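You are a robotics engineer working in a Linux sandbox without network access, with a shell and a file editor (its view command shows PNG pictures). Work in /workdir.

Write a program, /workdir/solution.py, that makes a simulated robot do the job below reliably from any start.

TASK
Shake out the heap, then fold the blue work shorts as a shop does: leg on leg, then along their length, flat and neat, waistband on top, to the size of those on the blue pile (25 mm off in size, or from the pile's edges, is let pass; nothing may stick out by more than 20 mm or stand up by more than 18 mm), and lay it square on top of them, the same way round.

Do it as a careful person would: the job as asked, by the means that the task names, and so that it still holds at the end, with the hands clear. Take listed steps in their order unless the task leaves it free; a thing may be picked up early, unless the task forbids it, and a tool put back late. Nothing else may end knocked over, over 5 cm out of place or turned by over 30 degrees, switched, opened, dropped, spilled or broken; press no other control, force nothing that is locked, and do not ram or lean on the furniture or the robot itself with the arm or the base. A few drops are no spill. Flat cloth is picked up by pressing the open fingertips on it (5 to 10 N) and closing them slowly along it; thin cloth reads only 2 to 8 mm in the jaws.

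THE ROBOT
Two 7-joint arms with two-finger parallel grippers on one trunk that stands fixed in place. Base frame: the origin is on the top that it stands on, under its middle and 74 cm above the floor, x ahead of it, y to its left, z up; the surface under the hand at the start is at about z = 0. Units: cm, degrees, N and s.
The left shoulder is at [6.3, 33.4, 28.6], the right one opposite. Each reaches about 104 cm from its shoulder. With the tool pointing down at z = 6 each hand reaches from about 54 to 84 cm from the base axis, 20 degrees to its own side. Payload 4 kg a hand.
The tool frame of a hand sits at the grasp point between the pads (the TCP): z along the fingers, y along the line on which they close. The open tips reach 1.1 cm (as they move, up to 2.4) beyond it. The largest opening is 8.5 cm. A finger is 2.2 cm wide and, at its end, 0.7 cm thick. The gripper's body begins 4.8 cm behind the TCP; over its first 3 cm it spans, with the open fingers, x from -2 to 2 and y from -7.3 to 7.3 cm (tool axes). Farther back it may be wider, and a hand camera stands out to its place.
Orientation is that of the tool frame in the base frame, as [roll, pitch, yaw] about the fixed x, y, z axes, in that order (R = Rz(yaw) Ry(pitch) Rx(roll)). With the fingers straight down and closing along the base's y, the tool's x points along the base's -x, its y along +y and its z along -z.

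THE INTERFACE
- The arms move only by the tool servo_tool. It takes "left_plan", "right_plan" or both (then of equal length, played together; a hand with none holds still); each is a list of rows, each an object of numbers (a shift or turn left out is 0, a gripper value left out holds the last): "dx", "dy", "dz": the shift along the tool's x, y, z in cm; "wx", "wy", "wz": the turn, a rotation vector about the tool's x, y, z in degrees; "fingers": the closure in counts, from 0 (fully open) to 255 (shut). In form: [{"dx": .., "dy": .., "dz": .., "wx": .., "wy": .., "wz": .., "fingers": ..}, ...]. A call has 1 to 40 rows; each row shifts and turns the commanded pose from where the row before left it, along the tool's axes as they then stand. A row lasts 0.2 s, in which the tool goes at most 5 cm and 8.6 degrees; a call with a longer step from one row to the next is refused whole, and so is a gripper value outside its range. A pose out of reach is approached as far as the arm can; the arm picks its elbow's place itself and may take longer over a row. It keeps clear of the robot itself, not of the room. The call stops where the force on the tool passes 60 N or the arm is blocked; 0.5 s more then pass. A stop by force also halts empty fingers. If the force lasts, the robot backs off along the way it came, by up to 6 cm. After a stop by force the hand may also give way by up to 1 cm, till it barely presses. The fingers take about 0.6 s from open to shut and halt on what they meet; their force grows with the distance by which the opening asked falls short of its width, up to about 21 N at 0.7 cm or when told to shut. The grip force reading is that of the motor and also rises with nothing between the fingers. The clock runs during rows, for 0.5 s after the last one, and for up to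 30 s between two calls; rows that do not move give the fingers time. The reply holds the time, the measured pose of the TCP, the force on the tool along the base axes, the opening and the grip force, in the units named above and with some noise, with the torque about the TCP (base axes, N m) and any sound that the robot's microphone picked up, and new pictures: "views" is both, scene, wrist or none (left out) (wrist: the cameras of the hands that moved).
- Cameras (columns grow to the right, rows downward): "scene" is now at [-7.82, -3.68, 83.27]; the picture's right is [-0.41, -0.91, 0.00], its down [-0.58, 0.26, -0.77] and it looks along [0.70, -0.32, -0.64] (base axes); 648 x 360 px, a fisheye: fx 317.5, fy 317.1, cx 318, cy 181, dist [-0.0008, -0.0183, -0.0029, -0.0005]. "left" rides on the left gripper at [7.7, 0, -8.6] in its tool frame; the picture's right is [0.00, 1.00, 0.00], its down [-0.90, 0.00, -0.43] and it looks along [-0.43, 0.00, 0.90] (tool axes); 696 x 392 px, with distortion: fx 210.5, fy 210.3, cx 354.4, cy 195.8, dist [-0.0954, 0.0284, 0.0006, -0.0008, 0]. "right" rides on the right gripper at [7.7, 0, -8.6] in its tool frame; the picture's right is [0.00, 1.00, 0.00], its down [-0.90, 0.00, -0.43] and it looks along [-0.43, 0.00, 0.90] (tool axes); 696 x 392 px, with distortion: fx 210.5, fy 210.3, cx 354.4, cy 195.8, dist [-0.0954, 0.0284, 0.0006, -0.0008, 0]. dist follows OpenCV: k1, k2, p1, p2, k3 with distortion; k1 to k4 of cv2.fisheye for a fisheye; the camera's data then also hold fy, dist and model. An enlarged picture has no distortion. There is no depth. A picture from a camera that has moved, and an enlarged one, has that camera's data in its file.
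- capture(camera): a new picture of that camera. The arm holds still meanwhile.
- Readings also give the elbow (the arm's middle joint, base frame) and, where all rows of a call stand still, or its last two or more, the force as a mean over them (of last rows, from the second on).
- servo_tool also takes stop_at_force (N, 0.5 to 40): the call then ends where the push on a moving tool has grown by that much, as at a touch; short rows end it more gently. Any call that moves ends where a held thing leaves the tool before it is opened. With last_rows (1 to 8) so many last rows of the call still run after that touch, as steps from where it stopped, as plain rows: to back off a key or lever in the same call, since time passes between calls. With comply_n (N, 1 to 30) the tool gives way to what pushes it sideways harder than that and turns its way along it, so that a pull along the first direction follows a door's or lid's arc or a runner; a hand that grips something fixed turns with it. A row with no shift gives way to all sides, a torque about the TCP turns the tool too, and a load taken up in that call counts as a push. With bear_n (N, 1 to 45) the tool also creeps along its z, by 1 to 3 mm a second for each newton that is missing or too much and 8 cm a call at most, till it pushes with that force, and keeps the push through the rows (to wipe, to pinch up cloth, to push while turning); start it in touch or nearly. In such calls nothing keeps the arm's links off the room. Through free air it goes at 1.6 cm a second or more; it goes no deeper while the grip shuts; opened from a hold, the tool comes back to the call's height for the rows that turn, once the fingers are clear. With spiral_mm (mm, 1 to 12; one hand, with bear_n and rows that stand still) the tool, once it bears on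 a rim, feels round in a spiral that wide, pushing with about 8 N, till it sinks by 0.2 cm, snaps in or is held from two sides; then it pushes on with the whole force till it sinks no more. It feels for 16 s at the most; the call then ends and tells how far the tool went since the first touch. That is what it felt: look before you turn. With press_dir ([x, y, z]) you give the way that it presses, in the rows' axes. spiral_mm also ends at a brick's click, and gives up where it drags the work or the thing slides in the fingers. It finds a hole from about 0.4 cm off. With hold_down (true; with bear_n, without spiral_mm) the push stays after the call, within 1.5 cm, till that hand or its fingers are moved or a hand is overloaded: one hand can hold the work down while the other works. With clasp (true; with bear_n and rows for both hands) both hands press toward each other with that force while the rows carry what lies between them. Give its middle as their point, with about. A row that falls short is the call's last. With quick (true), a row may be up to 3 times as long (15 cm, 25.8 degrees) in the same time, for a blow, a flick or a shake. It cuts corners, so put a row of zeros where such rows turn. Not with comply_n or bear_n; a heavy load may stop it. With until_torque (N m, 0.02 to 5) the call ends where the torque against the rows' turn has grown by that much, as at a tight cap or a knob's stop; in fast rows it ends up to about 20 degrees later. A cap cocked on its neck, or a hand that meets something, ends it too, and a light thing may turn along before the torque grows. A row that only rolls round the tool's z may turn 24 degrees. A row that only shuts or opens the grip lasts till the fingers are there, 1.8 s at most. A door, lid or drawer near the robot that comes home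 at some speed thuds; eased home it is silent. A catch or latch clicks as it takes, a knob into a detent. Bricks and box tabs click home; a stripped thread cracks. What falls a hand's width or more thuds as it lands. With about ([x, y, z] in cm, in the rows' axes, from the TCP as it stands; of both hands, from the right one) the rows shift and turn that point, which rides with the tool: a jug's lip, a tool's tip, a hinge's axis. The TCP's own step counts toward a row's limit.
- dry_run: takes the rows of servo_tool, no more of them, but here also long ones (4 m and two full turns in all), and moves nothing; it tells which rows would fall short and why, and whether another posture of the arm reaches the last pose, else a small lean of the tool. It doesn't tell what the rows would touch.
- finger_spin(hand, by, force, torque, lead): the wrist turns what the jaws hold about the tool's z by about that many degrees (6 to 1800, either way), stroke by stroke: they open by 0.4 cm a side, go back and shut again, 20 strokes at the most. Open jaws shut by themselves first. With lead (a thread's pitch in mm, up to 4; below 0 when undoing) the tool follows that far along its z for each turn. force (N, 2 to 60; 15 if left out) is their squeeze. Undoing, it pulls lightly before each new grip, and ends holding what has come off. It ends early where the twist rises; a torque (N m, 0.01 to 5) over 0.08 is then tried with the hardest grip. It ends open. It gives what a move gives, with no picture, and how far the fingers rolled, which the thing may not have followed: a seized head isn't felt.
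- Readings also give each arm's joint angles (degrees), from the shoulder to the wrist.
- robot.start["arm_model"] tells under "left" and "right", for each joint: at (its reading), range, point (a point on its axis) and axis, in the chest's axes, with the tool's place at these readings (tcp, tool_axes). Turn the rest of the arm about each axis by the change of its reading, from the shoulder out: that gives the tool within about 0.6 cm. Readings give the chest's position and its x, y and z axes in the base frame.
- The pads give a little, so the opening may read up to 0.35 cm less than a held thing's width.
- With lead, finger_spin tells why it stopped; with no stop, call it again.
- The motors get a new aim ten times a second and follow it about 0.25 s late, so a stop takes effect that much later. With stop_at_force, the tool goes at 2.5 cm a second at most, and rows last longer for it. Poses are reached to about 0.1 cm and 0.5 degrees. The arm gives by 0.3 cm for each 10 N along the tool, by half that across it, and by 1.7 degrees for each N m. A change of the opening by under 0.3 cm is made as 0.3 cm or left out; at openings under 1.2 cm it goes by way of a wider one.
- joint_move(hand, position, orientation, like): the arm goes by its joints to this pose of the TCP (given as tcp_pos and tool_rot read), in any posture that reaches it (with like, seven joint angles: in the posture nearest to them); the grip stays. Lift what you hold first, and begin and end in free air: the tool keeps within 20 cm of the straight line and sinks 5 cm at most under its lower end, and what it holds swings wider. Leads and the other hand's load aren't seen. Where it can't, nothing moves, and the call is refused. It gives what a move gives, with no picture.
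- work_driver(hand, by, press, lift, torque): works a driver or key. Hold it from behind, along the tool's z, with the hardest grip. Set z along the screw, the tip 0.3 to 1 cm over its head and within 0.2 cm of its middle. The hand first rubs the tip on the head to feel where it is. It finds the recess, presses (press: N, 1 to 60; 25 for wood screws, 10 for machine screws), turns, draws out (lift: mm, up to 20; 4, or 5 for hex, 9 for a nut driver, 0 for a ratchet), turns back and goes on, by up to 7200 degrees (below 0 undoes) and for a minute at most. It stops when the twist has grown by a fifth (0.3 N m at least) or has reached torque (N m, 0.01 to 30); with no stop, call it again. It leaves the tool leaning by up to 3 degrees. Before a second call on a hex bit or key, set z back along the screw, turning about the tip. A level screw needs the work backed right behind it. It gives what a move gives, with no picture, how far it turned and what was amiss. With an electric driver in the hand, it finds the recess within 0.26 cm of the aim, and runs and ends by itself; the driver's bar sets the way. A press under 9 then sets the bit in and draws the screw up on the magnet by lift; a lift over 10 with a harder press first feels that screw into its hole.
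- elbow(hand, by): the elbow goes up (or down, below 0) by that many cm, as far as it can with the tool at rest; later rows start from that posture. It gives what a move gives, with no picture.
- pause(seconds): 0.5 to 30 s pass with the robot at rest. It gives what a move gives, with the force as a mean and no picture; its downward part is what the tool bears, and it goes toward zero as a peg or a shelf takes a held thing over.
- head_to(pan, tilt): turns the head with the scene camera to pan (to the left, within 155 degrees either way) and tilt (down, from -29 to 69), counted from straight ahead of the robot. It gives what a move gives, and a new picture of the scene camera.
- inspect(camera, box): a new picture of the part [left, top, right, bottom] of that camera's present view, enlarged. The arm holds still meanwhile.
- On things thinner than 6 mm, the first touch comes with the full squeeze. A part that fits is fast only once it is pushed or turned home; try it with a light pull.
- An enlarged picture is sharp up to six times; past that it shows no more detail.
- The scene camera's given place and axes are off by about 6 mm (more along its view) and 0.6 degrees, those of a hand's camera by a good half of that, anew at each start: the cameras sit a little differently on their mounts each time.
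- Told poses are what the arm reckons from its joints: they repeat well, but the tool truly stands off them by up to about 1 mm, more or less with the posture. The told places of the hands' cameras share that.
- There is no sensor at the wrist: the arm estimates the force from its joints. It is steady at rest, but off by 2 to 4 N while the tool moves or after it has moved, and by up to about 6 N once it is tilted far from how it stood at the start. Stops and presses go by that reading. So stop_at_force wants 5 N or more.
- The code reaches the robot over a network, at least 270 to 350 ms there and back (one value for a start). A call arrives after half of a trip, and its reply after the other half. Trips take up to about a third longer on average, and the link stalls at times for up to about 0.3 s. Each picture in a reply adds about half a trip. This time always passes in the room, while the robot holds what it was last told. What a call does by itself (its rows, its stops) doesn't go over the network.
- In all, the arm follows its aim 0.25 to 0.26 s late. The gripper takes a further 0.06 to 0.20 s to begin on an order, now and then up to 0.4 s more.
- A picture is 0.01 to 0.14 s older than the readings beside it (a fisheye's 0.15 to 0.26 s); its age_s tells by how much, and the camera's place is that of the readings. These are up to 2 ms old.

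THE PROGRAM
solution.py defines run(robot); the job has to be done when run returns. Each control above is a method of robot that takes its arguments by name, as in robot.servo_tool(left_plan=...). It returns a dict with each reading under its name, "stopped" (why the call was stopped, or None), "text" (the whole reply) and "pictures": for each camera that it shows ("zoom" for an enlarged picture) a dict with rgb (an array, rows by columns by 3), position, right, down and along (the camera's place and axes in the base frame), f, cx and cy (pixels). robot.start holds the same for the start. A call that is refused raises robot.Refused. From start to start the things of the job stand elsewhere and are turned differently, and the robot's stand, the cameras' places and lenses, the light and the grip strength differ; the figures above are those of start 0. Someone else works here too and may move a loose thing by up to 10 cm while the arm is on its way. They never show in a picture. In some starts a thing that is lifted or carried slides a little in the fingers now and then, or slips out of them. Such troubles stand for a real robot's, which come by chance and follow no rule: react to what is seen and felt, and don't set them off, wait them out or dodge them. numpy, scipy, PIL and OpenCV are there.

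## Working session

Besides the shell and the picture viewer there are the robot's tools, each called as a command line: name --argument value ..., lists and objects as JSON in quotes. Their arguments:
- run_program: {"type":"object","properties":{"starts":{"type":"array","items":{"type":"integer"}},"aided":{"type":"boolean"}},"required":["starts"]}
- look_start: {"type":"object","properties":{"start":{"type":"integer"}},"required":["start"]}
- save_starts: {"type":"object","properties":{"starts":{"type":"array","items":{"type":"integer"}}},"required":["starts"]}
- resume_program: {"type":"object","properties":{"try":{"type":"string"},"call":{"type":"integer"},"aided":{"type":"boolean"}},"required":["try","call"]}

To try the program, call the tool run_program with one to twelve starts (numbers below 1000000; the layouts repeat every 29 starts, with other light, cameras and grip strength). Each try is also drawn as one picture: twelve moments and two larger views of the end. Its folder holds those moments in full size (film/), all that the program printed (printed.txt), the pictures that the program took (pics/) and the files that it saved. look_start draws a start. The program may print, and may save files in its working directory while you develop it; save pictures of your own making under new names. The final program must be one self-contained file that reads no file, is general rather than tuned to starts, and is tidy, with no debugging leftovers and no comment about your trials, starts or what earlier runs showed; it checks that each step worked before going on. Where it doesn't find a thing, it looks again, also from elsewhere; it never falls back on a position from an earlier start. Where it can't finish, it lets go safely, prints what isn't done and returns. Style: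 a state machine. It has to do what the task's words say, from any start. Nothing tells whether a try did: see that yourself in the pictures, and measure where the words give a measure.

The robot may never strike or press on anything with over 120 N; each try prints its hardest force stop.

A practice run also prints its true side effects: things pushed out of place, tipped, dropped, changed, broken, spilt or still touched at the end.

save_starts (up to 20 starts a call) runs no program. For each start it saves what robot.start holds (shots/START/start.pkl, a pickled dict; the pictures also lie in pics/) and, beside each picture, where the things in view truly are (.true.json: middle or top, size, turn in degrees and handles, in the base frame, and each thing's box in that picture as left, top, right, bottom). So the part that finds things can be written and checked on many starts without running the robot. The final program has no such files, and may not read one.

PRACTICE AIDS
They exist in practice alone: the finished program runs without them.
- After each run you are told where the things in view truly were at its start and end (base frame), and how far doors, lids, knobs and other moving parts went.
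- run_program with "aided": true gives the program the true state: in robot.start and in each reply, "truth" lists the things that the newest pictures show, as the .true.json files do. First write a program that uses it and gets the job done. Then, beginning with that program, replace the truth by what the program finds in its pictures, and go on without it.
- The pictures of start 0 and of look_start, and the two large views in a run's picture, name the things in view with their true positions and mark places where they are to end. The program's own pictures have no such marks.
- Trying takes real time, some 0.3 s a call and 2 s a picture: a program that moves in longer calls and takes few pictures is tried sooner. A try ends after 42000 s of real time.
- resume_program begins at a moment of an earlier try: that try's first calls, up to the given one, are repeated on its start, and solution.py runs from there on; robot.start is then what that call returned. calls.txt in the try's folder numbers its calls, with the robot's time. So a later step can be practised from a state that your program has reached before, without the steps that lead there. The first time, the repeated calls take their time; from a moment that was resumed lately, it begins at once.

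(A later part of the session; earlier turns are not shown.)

```bash
cd /workdir; for s in 2 6 14 0 3 7; do echo "#### $s"; grep -v '^VAR' runs/032_start$s/log.txt | sed -E 's/ J\[[^]]*\]//g; s/ box .*//; s/ cpu [0-9]+//' | cut -c1-190; done | head -330
```

```text
#### 2
== look_round
calib 4 [-0.32  0.47 -0.22  0.04  0.23  0.07]
pile 0.07 [57.3 23.1] 101.9
pile 0.099 [57.4 22.6] 101.1
plan left ([30.0, -10.0], 80.0, 1.5) ([41.0, -6.0], -40.0, 2.2) ([65.0, -10.0], 15.0, 0.3) ([30.0, 16.0], -45.0, 2.5) ([22.0, -6.0], -45.0, 0.6)
== take_heap
show heap t 27.2 | l [40.1,56.1,26.0,-0.2,0.1,-0.2] F[0,-1,0] w8.48 | r [40.0,-56.0,26.0,-0.2,0.0,0.3] F[1,1,-1] w8.53
   T [[54.3, -16.6, 0.1], [58.9, -26.7, 0.1], [57.1, -28.9, 2.6], [50.1, -17.3, 0.5]] neck [61.2, -27.7, 4.5] top 9.5 open 0.19
pinch t 45.5 | l [40.1,56.1,26.0,-0.1,-0.0,-0.2] F[0,-1,0] w8.48 | r [68.9,-31.4,0.5,1.5,0.2,-0.4] F[0,0,7] w0.73
== take_tail
hang L 57.2 t 53.5 | l [40.0,56.1,26.0,-0.1,-0.0,-0.2] F[0,-1,0] w8.48 | r [41.2,-6.2,78.7,37.5,44.8,34.9] F[-1,0,-4] w0.57
   T [[48.3, -4.3, 19.6], [40.9, -14.4, 49.6], [32.2, -9.7, 72.2], [44.2, -9.2, 38.9]] neck [38.6, -6.3, 55.8] top 81.3 open 0.11
show tail t 57.2 | l [40.0,56.1,26.0,-0.1,-0.0,-0.2] F[0,-1,-1] w8.48 | r [75.0,-34.4,20.2,37.6,5.1,-0.1] F[-1,0,0] w0.57
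   T [[49.6, -6.5, 0.2], [69.8, -34.9, 0.1], [69.5, -43.1, 19.0], [55.4, -24.9, 0.1]] neck [62.7, -38.8, 4.8] top 23.5 open 0.29
pinch t 66.3 | l [44.9,-9.2,0.5,-39.7,0.3,0.2] F[-1,-1,8] w0.73 | r [74.9,-34.3,20.0,37.6,5.1,-0.1] F[0,0,-2] w0.57
== take_tail
hang L 65.6 t 79.2 | l [30.5,-10.2,79.1,-60.6,29.4,-52.4] F[-5,-3,-1] w0.41 | r [40.0,-56.0,26.1,0.0,-0.1,-0.0] F[-1,0,0] w5.0
   T [[31.6, -8.6, 74.1], [30.3, -7.0, 22.0], [32.6, -18.6, 24.1], [25.9, -4.2, 47.7]] neck [21.9, -19.2, 39.5] top 81.6 open 0.12
show tail t 84.2 | l [39.8,41.2,20.1,-60.5,0.0,0.0] F[-1,1,1] w0.41 | r [40.0,-56.0,26.1,-0.1,-0.1,0.0] F[-1,0,-1] w5.0
   T [[40.2, 44.0, 14.1], [35.1, 9.4, 0.1], [36.3, -0.4, 0.5], [29.6, 24.0, 0.7]] neck [31.7, 6.0, 2.7] top 22.4 open 0.27
pinch t 93.7 | l [39.8,41.2,20.0,-60.5,0.0,0.0] F[-1,0,1] w0.41 | r [37.1,2.7,0.6,69.2,0.3,0.3] F[0,2,7] w0.41
== lay_pair
waist width 14.2 angle 48
show apex t 105.2 | l [59.3,10.4,13.0,15.0,-0.2,0.0] F[0,-1,-1] w0.41 | r [70.6,-31.3,13.1,14.9,0.3,0.1] F[-1,0,0] w0.41
   T [[56.5, 11.5, 7.0], [43.9, -29.2, 0.2], [67.9, -31.8, 14.1], [59.2, -21.5, 1.3]] neck [69.7, -30.5, 11.2] top 15.3 open 0.4
pinch t 119.4 | l [59.3,10.5,13.0,15.1,-0.2,0.3] F[1,-1,-1] w0.41 | r [45.4,-29.2,0.3,-3.7,-0.1,0.2] F[0,0,8] w0.65
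== lay_pair
waist width 22.6 angle 6
show apex t 130.9 | l [59.4,10.7,13.0,14.9,-0.1,-0.1] F[-2,-2,0] w0.41 | r [70.8,-31.6,13.2,15.1,0.1,-0.1] F[-1,-1,-2] w0.32
   T [[56.5, 11.9, 7.1], [67.6, -32.2, 12.5], [42.1, -28.9, 0.8], [52.9, 1.4, 1.1]] neck [39.6, -10.7, 0.6] top 15.3 open 0.44
pinch t 141.0 | l [59.4,10.7,13.0,14.9,-0.1,-0.1] F[-1,-1,-1] w0.41 | r [42.6,-20.2,0.3,13.7,0.2,-0.0] F[1,1,6] w0.35
== lay_pair
waist width 19.4 angle -17
show apex t 152.3 | l [60.1,7.5,13.0,15.0,-0.1,-0.2] F[-1,-2,1] w0.41 | r [69.9,-28.4,13.1,15.0,0.1,-0.1] F[-1,0,-2] w0.35
   T [[57.1, 8.1, 7.3], [43.5, -30.2, 0.9], [66.5, -32.2, 10.3], [58.0, -18.4, 1.5]] neck [67.1, -27.9, 6.5] top 15.7 open 0.36
pinch t 167.3 | l [60.1,7.5,13.0,15.0,-0.1,-0.2] F[-1,-2,0] w0.41 | r [43.0,-29.0,0.3,18.3,0.1,0.1] F[0,-2,7] w0.41
== lay_pair
waist width 23.3 angle 15
show apex t 179.2 | l [59.4,10.0,12.9,15.2,-0.1,-0.2] F[-1,-1,-1] w0.41 | r [70.4,-31.1,12.8,15.0,-0.2,-0.4] F[0,0,-2] w0.35
   T [[56.3, 10.9, 7.8], [70.9, -31.0, 14.0], [64.2, -20.2, 0.8], [59.9, -14.7, 0.9]] neck [56.9, -11.6, 0.8] top 15.3 open 0.23
pinch t 194.4 | l [59.4,9.9,12.9,15.2,-0.1,-0.2] F[0,-1,-1] w0.41 | r [52.6,-17.2,0.7,14.6,0.3,0.3] F[-1,1,7] w0.76
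#### 6
== look_round
calib 4 [ 0.06  0.12  0.32 -0.01 -0.02 -0.53]
pile 0.071 [54.9 18.7] 92.1
pile 0.091 [54.9 18.2] 91.3
plan left ([32.0, -10.0], 90.0, 1.7) ([44.0, -9.0], -40.0, 2.4) ([68.0, -6.0], 40.0, 0.3) ([28.0, -2.0], -10.0, 3.7) ([23.0, -15.0], -30.0, 0.4)
== take_heap
show heap t 28.7 | l [40.1,55.9,26.1,0.4,-0.1,0.2] F[1,0,-1] w8.53 | r [40.1,-55.9,26.1,-0.2,-0.1,0.0] F[1,1,1] w8.53
   T [[61.5, -17.3, 0.1], [66.4, -27.3, 0.1], [64.7, -29.6, 2.6], [57.3, -18.2, 0.5]] neck [68.8, -28.2, 4.5] top 9.5 open 0.19
pinch t 47.5 | l [40.1,55.9,26.0,0.4,-0.1,0.2] F[1,0,1] w8.53 | r [76.5,-31.6,0.4,1.5,1.6,0.1] F[2,1,7] w0.68
== take_tail
hang L 63.9 t 57.2 | l [39.8,56.0,26.1,-0.1,-0.1,-0.3] F[0,0,0] w8.53 | r [44.6,-8.8,78.9,31.9,48.6,30.4] F[-1,-2,-2] w0.47
   T [[40.1, -7.8, 20.7], [41.6, -19.1, 50.9], [37.3, -15.5, 72.3], [44.2, -0.6, 39.3]] neck [38.7, -4.8, 56.7] top 81.9 open 0.11
show tail t 61.7 | l [39.8,56.0,26.1,-0.1,-0.1,-0.3] F[0,0,0] w8.53 | r [83.2,-41.6,20.0,32.3,19.1,-1.7] F[0,-1,1] w0.47
   T [[55.2, -27.4, 0.1], [77.4, -43.1, -5.3], [77.4, -50.2, 17.8], [59.3, -24.0, 4.5]] neck [67.5, -40.2, 5.0] top 24.1 open 0.21
pinch t 72.8 | l [55.9,-21.9,0.3,-49.6,4.9,-5.6] F[2,-4,6] w0.43 | r [83.2,-41.5,20.0,32.3,18.9,-1.8] F[0,0,0] w0.47
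== take_tail
hang L 65.9 t 84.7 | l [31.9,-10.1,78.9,-59.3,31.3,-52.7] F[4,-1,-4] w0.43 | r [40.0,-56.0,25.9,0.2,0.1,0.1] F[1,0,2] w4.99
   T [[32.0, -9.2, 74.9], [28.4, -6.0, 20.8], [37.2, -13.6, 26.1], [40.1, -17.1, 51.1]] neck [37.8, -3.0, 41.3] top 82.1 open 0.09
show tail t 89.9 | l [31.9,42.3,20.1,-58.8,0.1,-0.0] F[-1,-1,-1] w0.4 | r [40.0,-56.1,25.9,0.2,0.1,0.1] F[1,0,2] w4.99
   T [[31.3, 42.9, 14.6], [27.5, 9.7, 0.1], [35.5, 4.2, 1.0], [38.3, 29.1, 0.2]] neck [33.7, 23.0, 0.1] top 23.3 open 0.23
pinch t 99.0 | l [31.9,42.4,20.1,-58.8,0.1,-0.0] F[0,1,0] w0.4 | r [29.7,5.7,0.4,82.1,0.1,0.3] F[0,-1,6] w0.43
== take_tail
hang L 45.5 t 110.3 | l [40.1,56.0,26.0,-0.5,-0.2,0.3] F[1,0,1] w4.99 | r [44.0,-9.0,79.0,32.4,48.7,30.9] F[-2,-2,-2] w0.43
   T [[52.9, -3.4, 25.2], [42.1, -11.8, 46.4], [45.1, -11.0, 76.1], [39.9, -8.7, 49.4]] neck [45.5, -10.6, 66.3] top 82.3 open 0.1
show tail t 115.0 | l [40.1,56.0,26.0,-0.5,-0.2,0.3] F[1,0,1] w4.99 | r [69.5,-29.9,19.5,32.3,0.2,0.4] F[-1,0,0] w0.43
   T [[52.5, -2.7, 0.3], [55.9, -24.6, 0.2], [69.0, -33.1, 17.7], [56.6, -20.7, 1.3]] neck [70.4, -26.7, 5.1] top 22.8 open 0.21
pinch t 124.1 | l [50.2,-4.4,0.4,-48.7,0.2,-0.5] F[2,-3,6] w0.78 | r [69.5,-29.9,19.6,32.3,0.2,0.4] F[1,0,1] w0.43
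== take_tail
hang L 47.9 t 135.8 | l [31.9,-10.4,78.9,-59.6,31.2,-52.6] F[3,0,-4] w0.71 | r [39.9,-55.9,26.0,-0.4,-0.2,-0.1] F[0,0,1] w4.99
   T [[31.5, -11.7, 78.3], [43.8, -10.4, 29.0], [35.5, -7.9, 28.2], [39.2, -22.3, 45.8]] neck [28.7, -13.8, 38.4] top 82.1 open 0.1
show tail t 140.7 | l [31.9,24.3,20.0,-59.0,0.2,-0.2] F[1,-2,0] w0.71 | r [39.9,-55.8,26.0,-0.4,-0.2,-0.1] F[1,0,1] w4.99
   T [[31.4, 24.1, 18.4], [42.0, -4.5, 0.1], [33.4, -4.2, 0.1], [37.2, -2.8, 4.4]] neck [28.5, -0.2, 0.6] top 23.3 open 0.2
pinch t 149.9 | l [31.9,24.3,20.0,-59.0,0.2,-0.2] F[0,-2,0] w0.71 | r [36.7,-5.9,0.9,92.7,0.7,0.1] F[2,2,8] w0.47
== take_tail
hang L 63.0 t 163.7 | l [40.0,56.0,26.0,-0.0,-0.2,0.1] F[1,-1,1] w5.05 | r [44.0,-9.0,79.0,32.5,48.7,31.0] F[-2,-2,-2] w0.4
   T [[39.4, -2.9, 21.4], [40.5, -12.1, 62.4], [38.2, -10.0, 54.4], [50.4, -4.9, 28.8]] neck [46.9, -11.2, 43.6] top 80.1 open 0.1
show tail t 167.8 | l [40.0,56.0,26.1,-0.0,-0.1,0.1] F[1,-1,1] w5.05 | r [82.4,-41.0,20.1,32.2,18.2,-1.5] F[-1,0,2] w0.4
   T [[55.9, -8.1, 0.1], [79.7, -47.3, 3.3], [75.8, -43.5, -4.6], [68.0, -26.5, 0.1]] neck [71.4, -34.0, 0.1] top 20.9 open 0.24
pinch t 176.7 | l [57.1,-9.8,0.3,-63.8,0.1,-0.2] F[2,-1,6] w0.37 | r [82.4,-40.9,19.9,32.1,18.0,-1.5] F[-1,-1,0] w0.4
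#### 14
== look_round
calib 4 [-0.14  0.09  0.31  0.16 -0.13  0.81]
pile 0.071 [54.1 23.3] 101.5
pile 0.096 [54.2 22.9] 101.0
plan left ([32.0, -9.0], 90.0, 1.6) ([46.0, -6.0], -40.0, 1.8) ([70.0, -6.0], 35.0, 0.2) ([26.0, 9.0], -25.0, 3.0) ([20.0, -14.0], -25.0, 0.4)
== take_heap
show heap t 24.5 | l [39.9,55.9,26.1,0.2,-0.3,-0.1] F[0,1,0] w8.48 | r [40.1,-56.0,26.1,0.0,0.1,0.1] F[1,-1,0] w8.48
   T [[63.2, -12.0, 0.1], [61.7, -23.0, 0.1], [59.0, -24.0, 2.6], [59.2, -10.4, 0.5]] neck [63.2, -25.1, 4.5] top 9.5 open 0.2
pinch t 40.9 | l [62.2,-5.5,0.9,-34.6,0.5,-0.3] F[-1,0,10] w0.84 | r [40.1,-55.9,26.1,0.0,0.1,0.1] F[2,-1,0] w8.48
== take_tail
hang L 46.9 t 50.0 | l [32.3,-9.5,78.4,-58.0,31.6,-50.5] F[2,2,-2] w0.68 | r [39.9,-56.1,26.0,0.0,0.1,0.1] F[2,-2,0] w8.48
   T [[32.8, -5.3, 71.4], [36.8, -7.8, 26.6], [31.4, -10.8, 43.1], [31.7, -11.3, 76.2]] neck [34.9, -13.1, 61.4] top 84.7 open 0.11
show tail t 53.9 | l [31.8,25.0,20.1,-58.0,-0.0,-0.4] F[1,0,-2] w0.68 | r [39.9,-56.0,26.0,0.0,0.1,0.1] F[2,-2,0] w8.48
   T [[31.3, 29.7, 10.5], [37.3, -5.7, 0.1], [31.5, 11.0, 0.1], [31.6, 23.3, 15.4]] neck [33.0, 18.2, 0.8] top 27.4 open 0.31
pinch t 63.2 | l [31.8,25.0,20.1,-57.9,-0.1,0.1] F[0,2,-2] w0.68 | r [30.5,-11.8,0.2,76.5,-0.1,0.1] F[0,-1,9] w0.48
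== take_tail
hang L 55.5 t 74.0 | l [40.1,56.0,26.0,-0.3,-0.1,0.0] F[0,0,0] w5.0 | r [45.5,-6.3,79.0,34.2,48.7,33.1] F[1,0,-5] w0.48
   T [[49.3, -3.7, 24.6], [48.2, -8.7, 71.1], [55.6, -4.2, 54.1], [37.3, -3.5, 31.5]] neck [44.3, -12.1, 44.1] top 82.1 open 0.12
show tail t 78.7 | l [40.1,56.0,26.0,-0.3,-0.1,0.0] F[0,0,0] w5.0 | r [78.1,-32.9,20.0,34.0,11.1,0.3] F[0,-1,-3] w0.48
   T [[50.5, -4.3, 0.9], [78.3, -36.7, 11.6], [71.1, -33.5, 0.1], [48.7, -15.3, 0.2]] neck [59.0, -26.1, 0.1] top 23.7 open 0.28
pinch t 87.4 | l [53.3,-5.6,0.9,-52.5,0.9,-0.3] F[2,1,8] w0.8 | r [78.1,-32.9,20.1,34.0,11.1,0.3] F[1,-2,-3] w0.48
== take_tail
hang L 44.1 t 100.5 | l [31.8,-8.9,79.1,-57.9,32.0,-51.0] F[2,2,-1] w0.72 | r [40.0,-55.8,26.0,0.0,0.0,-0.2] F[1,1,0] w5.04
   T [[30.3, -8.5, 75.5], [41.0, -15.9, 24.6], [24.9, -17.5, 43.1], [25.2, -8.4, 72.0]] neck [24.1, -12.6, 60.7] top 82.5 open 0.11
show tail t 105.2 | l [32.2,23.9,18.1,-58.5,0.1,-0.2] F[1,0,-1] w0.72 | r [40.0,-55.8,26.0,0.0,0.0,-0.2] F[1,0,0] w5.04
   T [[29.6, 26.6, 17.2], [40.6, -15.9, 0.2], [26.1, 5.0, 0.1], [25.5, 24.2, 9.9]] neck [28.9, 11.8, 0.1] top 20.5 open 0.27
pinch t 113.8 | l [32.2,23.9,18.1,-58.5,0.1,-0.2] F[0,0,-1] w0.72 | r [38.1,-17.7,0.6,101.0,0.2,0.0] F[2,-1,7] w0.84
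== take_tail
hang L 47.5 t 127.0 | l [39.9,56.0,26.2,-0.1,-0.2,0.4] F[0,0,0] w5.04 | r [45.5,-6.0,79.0,34.7,48.6,33.3] F[1,-1,-5] w0.72
   T [[47.9, -6.3, 27.5], [46.3, -4.0, 76.4], [39.7, -2.5, 48.5], [49.8, 6.4, 32.7]] neck [42.3, -3.1, 42.6] top 82.2 open 0.11
show tail t 131.4 | l [39.9,56.0,26.2,-0.1,-0.3,0.4] F[0,1,0] w5.04 | r [72.0,-28.0,20.0,34.5,1.2,0.5] F[0,-1,-2] w0.72
   T [[48.8, -5.7, 0.1], [71.2, -27.1, 16.5], [56.3, -24.3, 0.6], [52.6, 7.1, 3.2]] neck [50.4, -8.8, 3.8] top 22.3 open 0.26
pinch t 144.7 | l [52.4,2.5,0.7,-39.6,0.4,-0.1] F[1,0,7] w0.64 | r [72.0,-28.0,20.0,34.5,1.2,0.5] F[0,0,-2] w0.72
== take_tail
hang L 46.6 t 158.2 | l [32.4,-8.9,79.1,-58.1,31.5,-51.1] F[3,0,-2] w0.52 | r [40.1,-56.2,26.3,0.1,-0.2,-0.2] F[1,-2,0] w5.0
   T [[32.6, -5.2, 38.8], [36.1, -15.1, 25.5], [31.7, -5.0, 53.5], [33.8, -7.2, 75.5]] neck [31.0, -6.4, 72.7] top 82.1 open 0.11
show tail t 162.8 | l [32.0,24.6,20.1,-58.3,0.2,0.1] F[0,0,-1] w0.52 | r [40.1,-56.1,26.2,0.1,-0.2,-0.2] F[0,-2,-1] w5.0
   T [[36.5, 4.0, 0.1], [35.6, -14.1, 0.2], [19.7, 18.1, 0.5], [32.6, 28.1, 17.5]] neck [29.6, 24.6, 11.3] top 22.6 open 0.32
pinch t 176.0 | l [32.0,24.6,20.1,-58.3,0.2,0.0] F[1,0,-2] w0.52 | r [32.3,-14.5,0.4,80.4,0.2,0.4] F[1,-1,9] w0.72
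#### 0
== look_round
calib 4 [ 0.29  0.13 -0.12  0.45  0.18 -0.25]
pile 0.08 [ 68.1 -14.4] 55.6
pile 0.114 [ 67.8 -15. ] 54.9
plan right ([35.0, 2.0], 100.0, 1.9) ([35.0, 2.0], -70.0, 1.2) ([70.0, -16.0], 30.0, 0.1) ([32.0, -21.0], 65.0, 2.0) ([26.0, -16.0], 20.0, 5.0)
== take_heap
show heap t 27.4 | l [40.2,56.1,25.9,-0.1,-0.1,-0.2] F[0,0,-1] w8.52 | r [40.0,-55.9,26.1,-0.3,-0.2,0.0] F[0,0,0] w8.52
   T [[45.5, -40.8, 0.1], [39.6, -50.2, 0.1], [36.8, -49.9, 2.6], [42.6, -37.7, 0.5]] neck [40.1, -52.7, 4.5] top 9.5 open 0.19
pinch t 42.1 | l [40.2,56.1,25.9,-0.1,-0.1,-0.2] F[0,0,-1] w8.52 | r [41.9,-59.8,0.5,-36.5,0.7,-0.1] F[1,2,9] w0.88
== take_tail
hang L 62.1 t 55.8 | l [39.9,56.0,26.0,-0.1,-0.1,0.4] F[1,1,-1] w8.52 | r [35.8,1.6,78.6,49.8,36.9,44.1] F[0,-2,-1] w0.65
   T [[31.6, 3.3, 23.0], [36.6, -7.2, 50.1], [29.4, -4.0, 72.9], [36.9, 10.2, 42.2]] neck [30.9, 8.0, 59.7] top 82.4 open 0.1
show tail t 59.9 | l [39.9,56.0,26.0,-0.1,0.0,0.4] F[1,1,-1] w8.52 | r [51.6,-44.6,19.9,49.7,-0.2,0.4] F[0,-2,1] w0.65
   T [[42.0, -22.0, 0.1], [43.4, -45.3, 0.2], [43.2, -48.8, 19.5], [41.2, -20.6, 3.8]] neck [42.5, -39.0, 3.4] top 23.4 open 0.22
pinch t 74.0 | l [37.3,-19.7,0.1,-38.6,0.2,-0.8] F[-1,-1,7] w0.83 | r [51.6,-44.5,19.9,49.7,0.1,0.1] F[-1,0,0] w0.65
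== take_tail
hang L 60.0 t 85.9 | l [34.9,1.5,79.0,-47.6,38.4,-42.0] F[2,-2,-1] w0.68 | r [40.0,-56.0,26.1,0.2,-0.1,-0.1] F[0,-1,0] w5.0
   T [[35.1, 2.6, 75.1], [33.5, -7.1, 21.6], [38.5, 2.6, 25.9], [39.1, 8.9, 51.6]] neck [46.5, -1.5, 41.6] top 81.1 open 0.12
show tail t 90.7 | l [26.9,47.7,20.1,-47.3,0.4,-0.1] F[1,-1,-1] w0.68 | r [40.0,-56.0,26.1,0.2,-0.1,-0.1] F[0,0,0] w5.0
   T [[27.5, 49.7, 14.6], [28.8, -1.6, 0.2], [35.9, 15.1, 0.7], [32.2, 45.7, -3.2]] neck [42.3, 33.2, 0.7] top 22.3 open 0.34
pinch t 103.7 | l [26.9,47.6,20.0,-47.3,0.4,-0.1] F[0,0,-1] w0.68 | r [29.9,-1.8,0.3,90.8,0.3,0.0] F[-1,-2,7] w0.71
== lay_pair
waist width 11.7 angle 11
show apex t 116.8 | l [56.4,6.0,13.1,30.0,-0.0,-0.1] F[0,-1,0] w0.65 | r [82.6,-39.1,13.1,30.0,14.8,-1.3] F[0,0,0] w0.59
   T [[53.8, 7.7, 7.3], [81.9, -39.1, 11.2], [59.6, -37.1, 0.2], [45.4, -4.9, 0.3]] neck [49.1, -21.8, 2.7] top 15.5 open 0.47
== lay_pair
waist width 11.8 angle 12
show apex t 129.6 | l [56.5,6.0,13.1,30.0,-0.1,-0.0] F[1,0,-1] w0.65 | r [82.4,-39.3,13.0,29.7,14.7,-1.3] F[-1,-1,0] w0.53
   T [[53.5, 7.6, 7.6], [81.7, -39.4, 11.0], [58.9, -37.8, 0.2], [44.8, -5.3, 0.4]] neck [49.0, -22.2, 2.6] top 15.4 open 0.47
== lay_pair
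waist width 11.2 angle 10
show apex t 141.7 | l [56.6,5.8,13.1,29.6,0.1,0.0] F[3,0,0] w0.65 | r [82.5,-39.2,13.1,29.7,14.9,-1.5] F[0,0,0] w0.48
   T [[53.4, 7.4, 7.6], [81.8, -39.3, 11.1], [59.8, -37.5, 0.2], [45.2, -5.5, 0.4]] neck [49.4, -22.3, 2.6] top 15.5 open 0.47
== lay_pair
waist width 11.5 angle 11
show apex t 153.8 | l [56.6,5.9,13.1,29.9,-0.0,-0.1] F[1,0,0] w0.65 | r [82.5,-39.0,13.1,30.0,15.0,-1.5] F[-2,0,0] w0.48
   T [[53.2, 7.5, 7.7], [81.7, -39.1, 11.0], [59.0, -37.8, 0.2], [44.8, -5.5, 0.4]] neck [48.9, -22.3, 2.5] top 15.4 open 0.48
== lay_pair
waist width 12.4 angle 9
show apex t 166.8 | l [56.5,5.8,13.2,30.0,0.1,-0.4] F[2,0,0] w0.59 | r [82.6,-39.0,13.0,29.5,14.9,-1.3] F[-1,1,1] w0.48
   T [[53.0, 7.5, 7.8], [81.8, -39.0, 11.0], [59.1, -37.6, 0.3], [44.8, -5.3, 0.3]] neck [48.5, -22.2, 2.2] top 15.4 open 0.48
== lay_pair
SETBACK finding the waistband didn't work in 5 tries
setback t 166.8 | l [56.5,5.8,13.2,30.0,0.1,-0.4] F[2,0,0] w0.59 | r [82.6,-39.0,13.0,29.5,14.9,-1.3] F[-1,1,1] w0.48
== recover
== take_tail
hang L 63.3 t 185.1 | l [35.1,1.2,78.8,-47.4,38.7,-41.5] F[3,-1,-1] w0.59 | r [39.9,-55.8,26.0,-0.0,0.0,0.0] F[-1,0,1] w5.0
   T [[35.0, 4.4, 73.9], [32.4, -7.9, 19.4], [38.2, 0.7, 24.5], [37.5, 8.9, 50.2]] neck [47.5, -0.4, 40.0] top 80.6 open 0.12
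show tail t 190.2 | l [26.2,50.9,19.8,-47.5,0.3,-0.3] F[1,0,0] w0.59 | r [39.9,-55.8,26.0,0.0,0.0,0.0] F[-2,-1,1] w5.0
   T [[25.5, 55.2, 14.2], [28.8, 2.4, 0.2], [35.8, 16.0, 0.1], [33.7, 42.0, 0.3]] neck [41.8, 26.6, 0.6] top 21.8 open 0.36
pinch t 199.5 | l [26.2,50.8,19.9,-47.5,-0.2,-0.3] F[0,0,-1] w0.59 | r [31.9,2.7,0.4,87.1,0.3,0.2] F[0,0,7] w0.59
#### 3
== look_round
calib 4 [-0.3   0.35  0.27  0.09 -0.01  0.3 ]
pile 0.089 [61.7 25.4] 92.4
pile 0.111 [61.8 24.8] 91.5
plan left ([30.0, -10.0], 80.0, 1.4) ([36.0, 0.0], -50.0, 1.6) ([68.0, -14.0], 5.0, 0.0) ([29.0, 9.0], -45.0, 1.7) ([22.0, -6.0], -45.0, 0.5)
== take_heap
show heap t 24.2 | l [40.0,55.9,26.1,0.5,0.1,0.3] F[-1,0,-2] w8.51 | r [40.0,-55.9,26.1,-0.4,-0.1,-0.2] F[1,-3,-2] w8.51
   T [[55.7, -15.4, 0.1], [61.0, -25.2, 0.1], [59.3, -27.5, 2.6], [51.5, -16.5, 0.5]] neck [63.4, -26.1, 4.5] top 9.5 open 0.2
pinch t 39.2 | l [50.5,-10.7,0.6,-44.4,0.5,-0.2] F[-1,2,8] w0.7 | r [40.1,-55.9,26.1,-0.4,-0.0,-0.2] F[0,0,-2] w8.51
== take_tail
hang L 44.7 t 48.2 | l [31.0,-10.5,78.7,-60.4,28.8,-51.9] F[-1,2,3] w0.63 | r [39.9,-56.0,26.0,0.1,-0.1,-0.2] F[1,-1,0] w8.51
   T [[27.1, -9.0, 71.4], [36.5, -10.8, 27.8], [24.9, -11.4, 44.9], [28.1, -11.7, 78.7]] neck [29.8, -10.9, 63.1] top 82.8 open 0.11
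show tail t 52.7 | l [36.3,21.7,18.7,-60.6,0.0,-0.4] F[0,0,-2] w0.63 | r [39.9,-56.0,26.0,0.1,-0.1,-0.2] F[1,-1,0] w8.51
   T [[31.0, 22.9, 11.0], [34.2, -8.5, 0.2], [29.9, 4.7, 0.1], [34.3, 19.4, 16.7]] neck [27.7, 15.9, 2.9] top 23.2 open 0.29
pinch t 62.2 | l [36.3,21.7,18.7,-60.6,0.0,-0.4] F[0,0,-2] w0.63 | r [32.1,-16.8,0.2,92.6,0.5,-3.6] F[2,-2,8] w0.67
== take_tail
hang L 51.8 t 76.6 | l [40.0,55.9,26.1,-0.1,0.0,0.4] F[0,0,0] w5.03 | r [36.8,0.1,78.8,47.3,39.2,42.2] F[0,-1,-5] w0.52
   T [[38.2, -1.0, 24.7], [36.2, -2.2, 72.4], [33.0, -4.3, 56.7], [42.5, 8.9, 32.7]] neck [31.6, 10.9, 47.1] top 82.1 open 0.11
show tail t 80.3 | l [40.0,55.9,26.1,-0.1,0.0,0.4] F[0,0,0] w5.03 | r [61.5,-29.5,20.0,47.1,0.2,0.5] F[0,-2,0] w0.52
   T [[38.2, -1.7, 0.2], [63.3, -33.3, 11.8], [50.8, -25.5, 0.1], [59.3, -1.4, 0.4]] neck [48.4, -8.2, 4.2] top 23.0 open 0.25
pinch t 88.7 | l [39.5,-2.4,0.2,-42.3,0.5,-0.2] F[-1,4,8] w0.41 | r [61.4,-29.5,20.0,47.1,0.2,0.4] F[0,-1,-2] w0.52
== take_tail
hang L 64.5 t 99.2 | l [30.8,-10.5,79.0,-60.6,29.2,-52.1] F[0,2,0] w0.37 | r [40.1,-56.0,26.2,0.1,-0.3,-0.0] F[0,-2,-1] w5.0
   T [[30.3, -10.8, 77.7], [33.4, -17.4, 15.6], [41.3, -16.1, 18.5], [26.1, 1.5, 40.5]] neck [32.8, -8.4, 28.5] top 81.0 open 0.12
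show tail t 104.1 | l [39.5,39.9,19.9,-60.8,0.2,-0.3] F[-1,0,0] w0.37 | r [40.1,-56.0,26.2,0.1,-0.3,-0.0] F[0,-1,-1] w5.0
   T [[38.6, 40.7, 19.1], [29.3, -10.1, 1.2], [43.9, -7.2, 0.6], [44.2, 25.8, 0.4]] neck [35.3, 10.1, 0.1] top 22.0 open 0.3
pinch t 112.8 | l [39.5,39.9,19.9,-60.8,0.2,-0.3] F[-2,1,0] w0.37 | r [30.6,-7.8,0.2,61.8,0.4,0.1] F[2,-2,8] w0.78
== lay_pair
waist width 36.5 angle 0
  edge [-2.9 -2.9 -2.5 -0.8 -0.3]
show pair t 124.0 | l [65.7,12.5,12.9,5.3,-0.0,0.1] F[-1,1,0] w0.37 | r [70.2,-39.4,12.9,4.9,0.0,-0.2] F[-1,-2,-2] w0.48
   T [[64.6, 11.8, 12.1], [68.3, -40.5, 13.5], [45.2, -36.6, 0.3], [44.8, 0.1, 0.9]] neck [42.7, -18.0, 0.3] top 16.0 open 0.54
== lay_open
pinch t 132.8 | l [47.4,-3.8,0.4,0.2,0.0,-0.3] F[-1,4,9] w0.59 | r [47.6,-32.5,0.3,0.5,0.2,0.0] F[0,0,9] w0.7
whang t 139.8 | l [63.1,-5.2,55.4,-45.4,34.1,-22.5] F[0,1,1] w0.55 | r [42.8,-25.1,55.5,-44.7,17.3,3.6] F[0,-2,-2] w0.63
   T [[68.9, -5.1, 15.3], [39.8, -29.9, 13.2], [41.0, -23.5, 54.8], [62.7, -3.2, 53.9]] neck [50.9, -12.9, 51.2] top 57.5 open 0.15
== check_open
waist width 33.8 angle -44
  edge [-0.8 -0.8 -0.6 -0.5 -0.4]
show open t 153.5 | l [40.0,56.1,26.0,-0.1,-0.1,-0.1] F[0,1,0] w4.03 | r [40.0,-56.0,26.1,-0.2,0.1,-0.1] F[0,-1,0] w4.03
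   T [[69.2, 0.9, 2.2], [40.6, -39.1, 0.2], [15.9, -2.5, 0.2], [40.9, 22.4, 0.4]] neck [27.6, 10.7, 0.5] top 6.2 open 0.74
gap -0.4849191845154212 [[28.2, -0.2, 1.0], [31.2, -1.8, 2.5], [34.2, -2.2, 4.2], [37.2, -2.8, 5.5], [40.2, -3.0, 6.8]] [[42.0, -3.0, 7.8]]
== lay_open
pinch t 162.1 | l [38.3,18.0,0.4,-43.9,0.6,-0.1] F[2,2,7] w0.89 | r [19.9,-0.5,0.3,136.1,-0.3,0.1] F[-3,-4,10] w0.7
SETBACK a move was stopped: stopped in row 9 (left hand): the held thing left the tool; the commanded pose is now the measured one
setback t 164.7 | l [48.6,8.8,50.5,-44.3,14.5,-8.6] F[0,2,1] w0.0 | r [28.9,-10.5,50.7,135.9,11.3,8.8] F[0,-2,-3] w0.67
== recover
== take_tail
hang L 68.5 t 174.7 | l [40.0,56.0,26.0,0.1,0.0,-0.2] F[-2,0,1] w5.03 | r [36.5,-0.0,79.0,47.4,39.3,42.5] F[2,-1,-3] w0.67
   T [[33.4, -1.6, 16.2], [27.3, 3.1, 35.5], [37.1, 1.0, 80.6], [37.1, 9.2, 48.4]] neck [39.4, 5.3, 66.8] top 82.1 open 0.1
show tail t 179.1 | l [40.0,56.0,26.0,0.1,0.1,-0.1] F[-2,0,1] w5.03 | r [72.1,-42.4,19.9,47.1,2.2,0.2] F[-2,0,0] w0.67
   T [[43.4, -14.3, 0.4], [49.8, -21.5, 2.7], [73.4, -40.8, 19.7], [70.7, -35.8, 0.6]] neck [74.8, -44.9, 6.2] top 22.7 open 0.25
pinch t 187.9 | l [43.7,-15.3,0.2,-41.6,0.5,-0.0] F[0,2,8] w0.7 | r [72.1,-42.3,19.8,47.1,2.2,0.0] F[0,-1,-1] w0.67
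#### 7
== look_round
calib 4 [-0.2   0.09 -0.35  0.35 -0.34  0.33]
pile 0.066 [56.1 19.1] 92.8
pile 0.096 [56.1 18.7] 91.9
plan left ([30.0, -10.0], 80.0, 1.7) ([44.0, -9.0], -40.0, 2.4) ([68.0, -6.0], 40.0, 0.3) ([28.0, -2.0], -10.0, 3.5) ([23.0, -15.0], -30.0, 0.4)
== take_heap
show heap t 23.9 | l [40.1,56.0,26.1,-0.1,-0.2,-0.1] F[0,-1,0] w8.5 | r [40.2,-56.0,26.0,0.3,-0.0,0.2] F[0,0,0] w8.5
   T [[65.7, -12.3, 0.1], [66.5, -23.4, 0.1], [64.0, -24.8, 2.6], [61.5, -11.5, 0.5]] neck [68.3, -25.2, 4.5] top 9.5 open 0.19
pinch t 44.3 | l [40.1,55.9,26.1,-0.1,-0.2,-0.1] F[0,-1,0] w8.5 | r [63.6,-5.9,1.0,24.9,0.5,-0.2] F[2,-1,7] w0.74
== take_tail
hang L 49.2 t 53.2 | l [39.9,56.0,25.9,-0.1,0.3,-0.1] F[2,-1,0] w8.5 | r [44.5,-9.4,78.7,32.2,48.5,31.2] F[1,2,-4] w0.47
   T [[38.9, -10.3, 65.8], [56.5, -10.7, 23.5], [40.1, -8.7, 38.0], [42.6, -6.3, 72.7]] neck [43.5, -5.3, 56.3] top 83.8 open 0.11
show tail t 57.9 | l [39.9,56.1,25.9,-0.1,0.3,-0.1] F[1,-1,0] w8.5 | r [71.7,-32.4,20.2,32.5,-0.1,0.0] F[0,0,0] w0.47
   T [[64.9, -36.7, 8.7], [53.7, -9.3, 0.1], [49.9, -21.8, 1.7], [67.9, -30.9, 13.6]] neck [64.3, -26.2, 3.1] top 24.8 open 0.31
pinch t 71.5 | l [48.6,-6.1,0.4,-46.0,0.2,-0.2] F[1,0,7] w0.74 | r [71.7,-32.4,20.1,32.5,-0.2,-0.0] F[2,0,-1] w0.47
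== take_tail
hang L 56.4 t 83.4 | l [30.4,-10.6,78.9,-60.7,29.4,-52.1] F[1,1,-3] w0.62 | r [39.9,-55.9,26.0,-0.2,-0.0,-0.2] F[0,1,0] w4.99
   T [[39.4, -7.1, 22.6], [31.3, -13.1, 75.4], [24.9, -5.8, 50.7], [34.9, -20.0, 27.8]] neck [26.5, -19.1, 40.8] top 81.4 open 0.13
show tail t 87.5 | l [38.1,32.2,19.9,-60.5,0.1,-0.6] F[0,-1,0] w0.62 | r [39.9,-55.9,26.0,-0.2,0.1,-0.2] F[2,1,0] w4.99
   T [[40.7, -7.7, 0.6], [38.4, 30.0, 13.9], [28.9, 21.8, 1.0], [36.3, -12.2, 1.6]] neck [33.6, 4.4, 2.1] top 22.0 open 0.28
pinch t 96.3 | l [38.2,32.1,19.9,-60.5,0.0,-0.2] F[0,-1,0] w0.62 | r [37.7,-9.6,0.2,67.5,-0.1,0.1] F[-1,0,7] w0.86
== lay_pair
waist width 34.6 angle 8
  edge [-3.2 -1.7  0.4  2.5  3.5]
show pair t 109.5 | l [53.0,11.9,13.0,40.3,0.1,0.1] F[0,0,-1] w0.59 | r [82.8,-23.8,13.0,39.8,15.8,1.6] F[1,2,0] w0.43
   T [[58.7, -33.0, 1.4], [54.6, 10.1, 7.6], [57.7, -14.3, 3.0], [80.7, -25.7, 14.0]] neck [73.8, -19.6, 6.3] top 17.6 open 0.41
== lay_open
pinch t 118.6 | l [57.1,-2.5,0.5,8.3,0.6,0.1] F[1,2,9] w0.47 | r [60.9,-29.1,0.3,8.2,0.5,-0.2] F[2,-4,8] w1.01
whang t 125.0 | l [63.8,6.7,55.2,-9.9,31.1,-14.6] F[0,0,-4] w0.47 | r [58.6,-21.4,55.6,-9.7,22.9,5.5] F[1,0,-1] w0.66
   T [[57.5, -21.9, 54.5], [62.0, 8.7, 30.4], [57.0, 0.9, 48.0], [70.0, -10.1, 18.4]] neck [66.4, -8.0, 35.8] top 58.0 open 0.16
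== check_open
waist width 43.1 angle -23
show open t 135.7 | l [40.3,55.9,25.9,-0.1,-0.2,-0.2] F[0,-1,-1] w3.98 | r [40.3,-55.9,25.9,0.1,-0.1,-0.1] F[0,0,1] w4.06
   T [[24.4, -19.8, 0.2], [47.7, 10.0, 3.6], [32.6, 1.2, 0.8], [65.7, -10.3, 1.9]] neck [50.3, -4.2, 0.6] top 8.4 open 0.43
SETBACK the waistband doesn't lie straight
setback t 135.7 | l [40.3,55.9,25.9,-0.1,-0.2,-0.2] F[0,-1,-1] w3.98 | r [40.3,-55.9,25.9,0.1,-0.1,-0.1] F[0,0,1] w4.06
== recover
== take_heap
show heap t 140.8 | l [39.9,56.0,26.0,-0.1,-0.2,-0.2] F[0,0,0] w4.95 | r [40.0,-56.0,26.0,0.1,-0.1,-0.1] F[1,0,0] w5.03
   T [[24.4, -19.8, 0.2], [47.7, 10.0, 3.6], [32.6, 1.2, 0.8], [65.7, -10.3, 1.9]] neck [50.3, -4.2, 0.6] top 8.4 open 0.43
pinch t 149.8 | l [38.3,16.4,1.1,-27.5,0.5,0.4] F[0,0,10] w1.17 | r [40.0,-56.0,26.0,0.1,-0.1,0.4] F[2,1,0] w5.03
== take_tail
hang L 43.5 t 157.6 | l [30.6,-10.3,78.5,-60.6,29.2,-52.3] F[2,1,-3] w0.82 | r [40.0,-56.0,26.0,0.1,-0.1,-0.1] F[0,0,0] w5.03
   T [[26.2, -10.6, 38.4], [39.0, -9.7, 62.8], [27.5, -10.8, 63.4], [42.4, -17.6, 47.4]] neck [32.3, -18.9, 59.0] top 82.3 open 0.11
show tail t 162.3 | l [36.3,21.9,17.5,-60.6,0.2,-0.3] F[0,0,-2] w0.82 | r [40.0,-56.0,26.0,0.1,-0.1,-0.1] F[1,0,0] w5.03
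   T [[29.8, -2.0, 0.5], [37.3, 22.8, 0.2], [30.4, 21.6, 0.6], [46.4, 0.6, 1.1]] neck [34.6, 7.0, 4.9] top 21.6 open 0.22
pinch t 175.6 | l [36.3,21.9,17.6,-60.6,0.2,-0.3] F[0,-1,-2] w0.82 | r [24.6,0.3,0.5,46.4,0.7,0.3] F[1,1,7] w0.7
```

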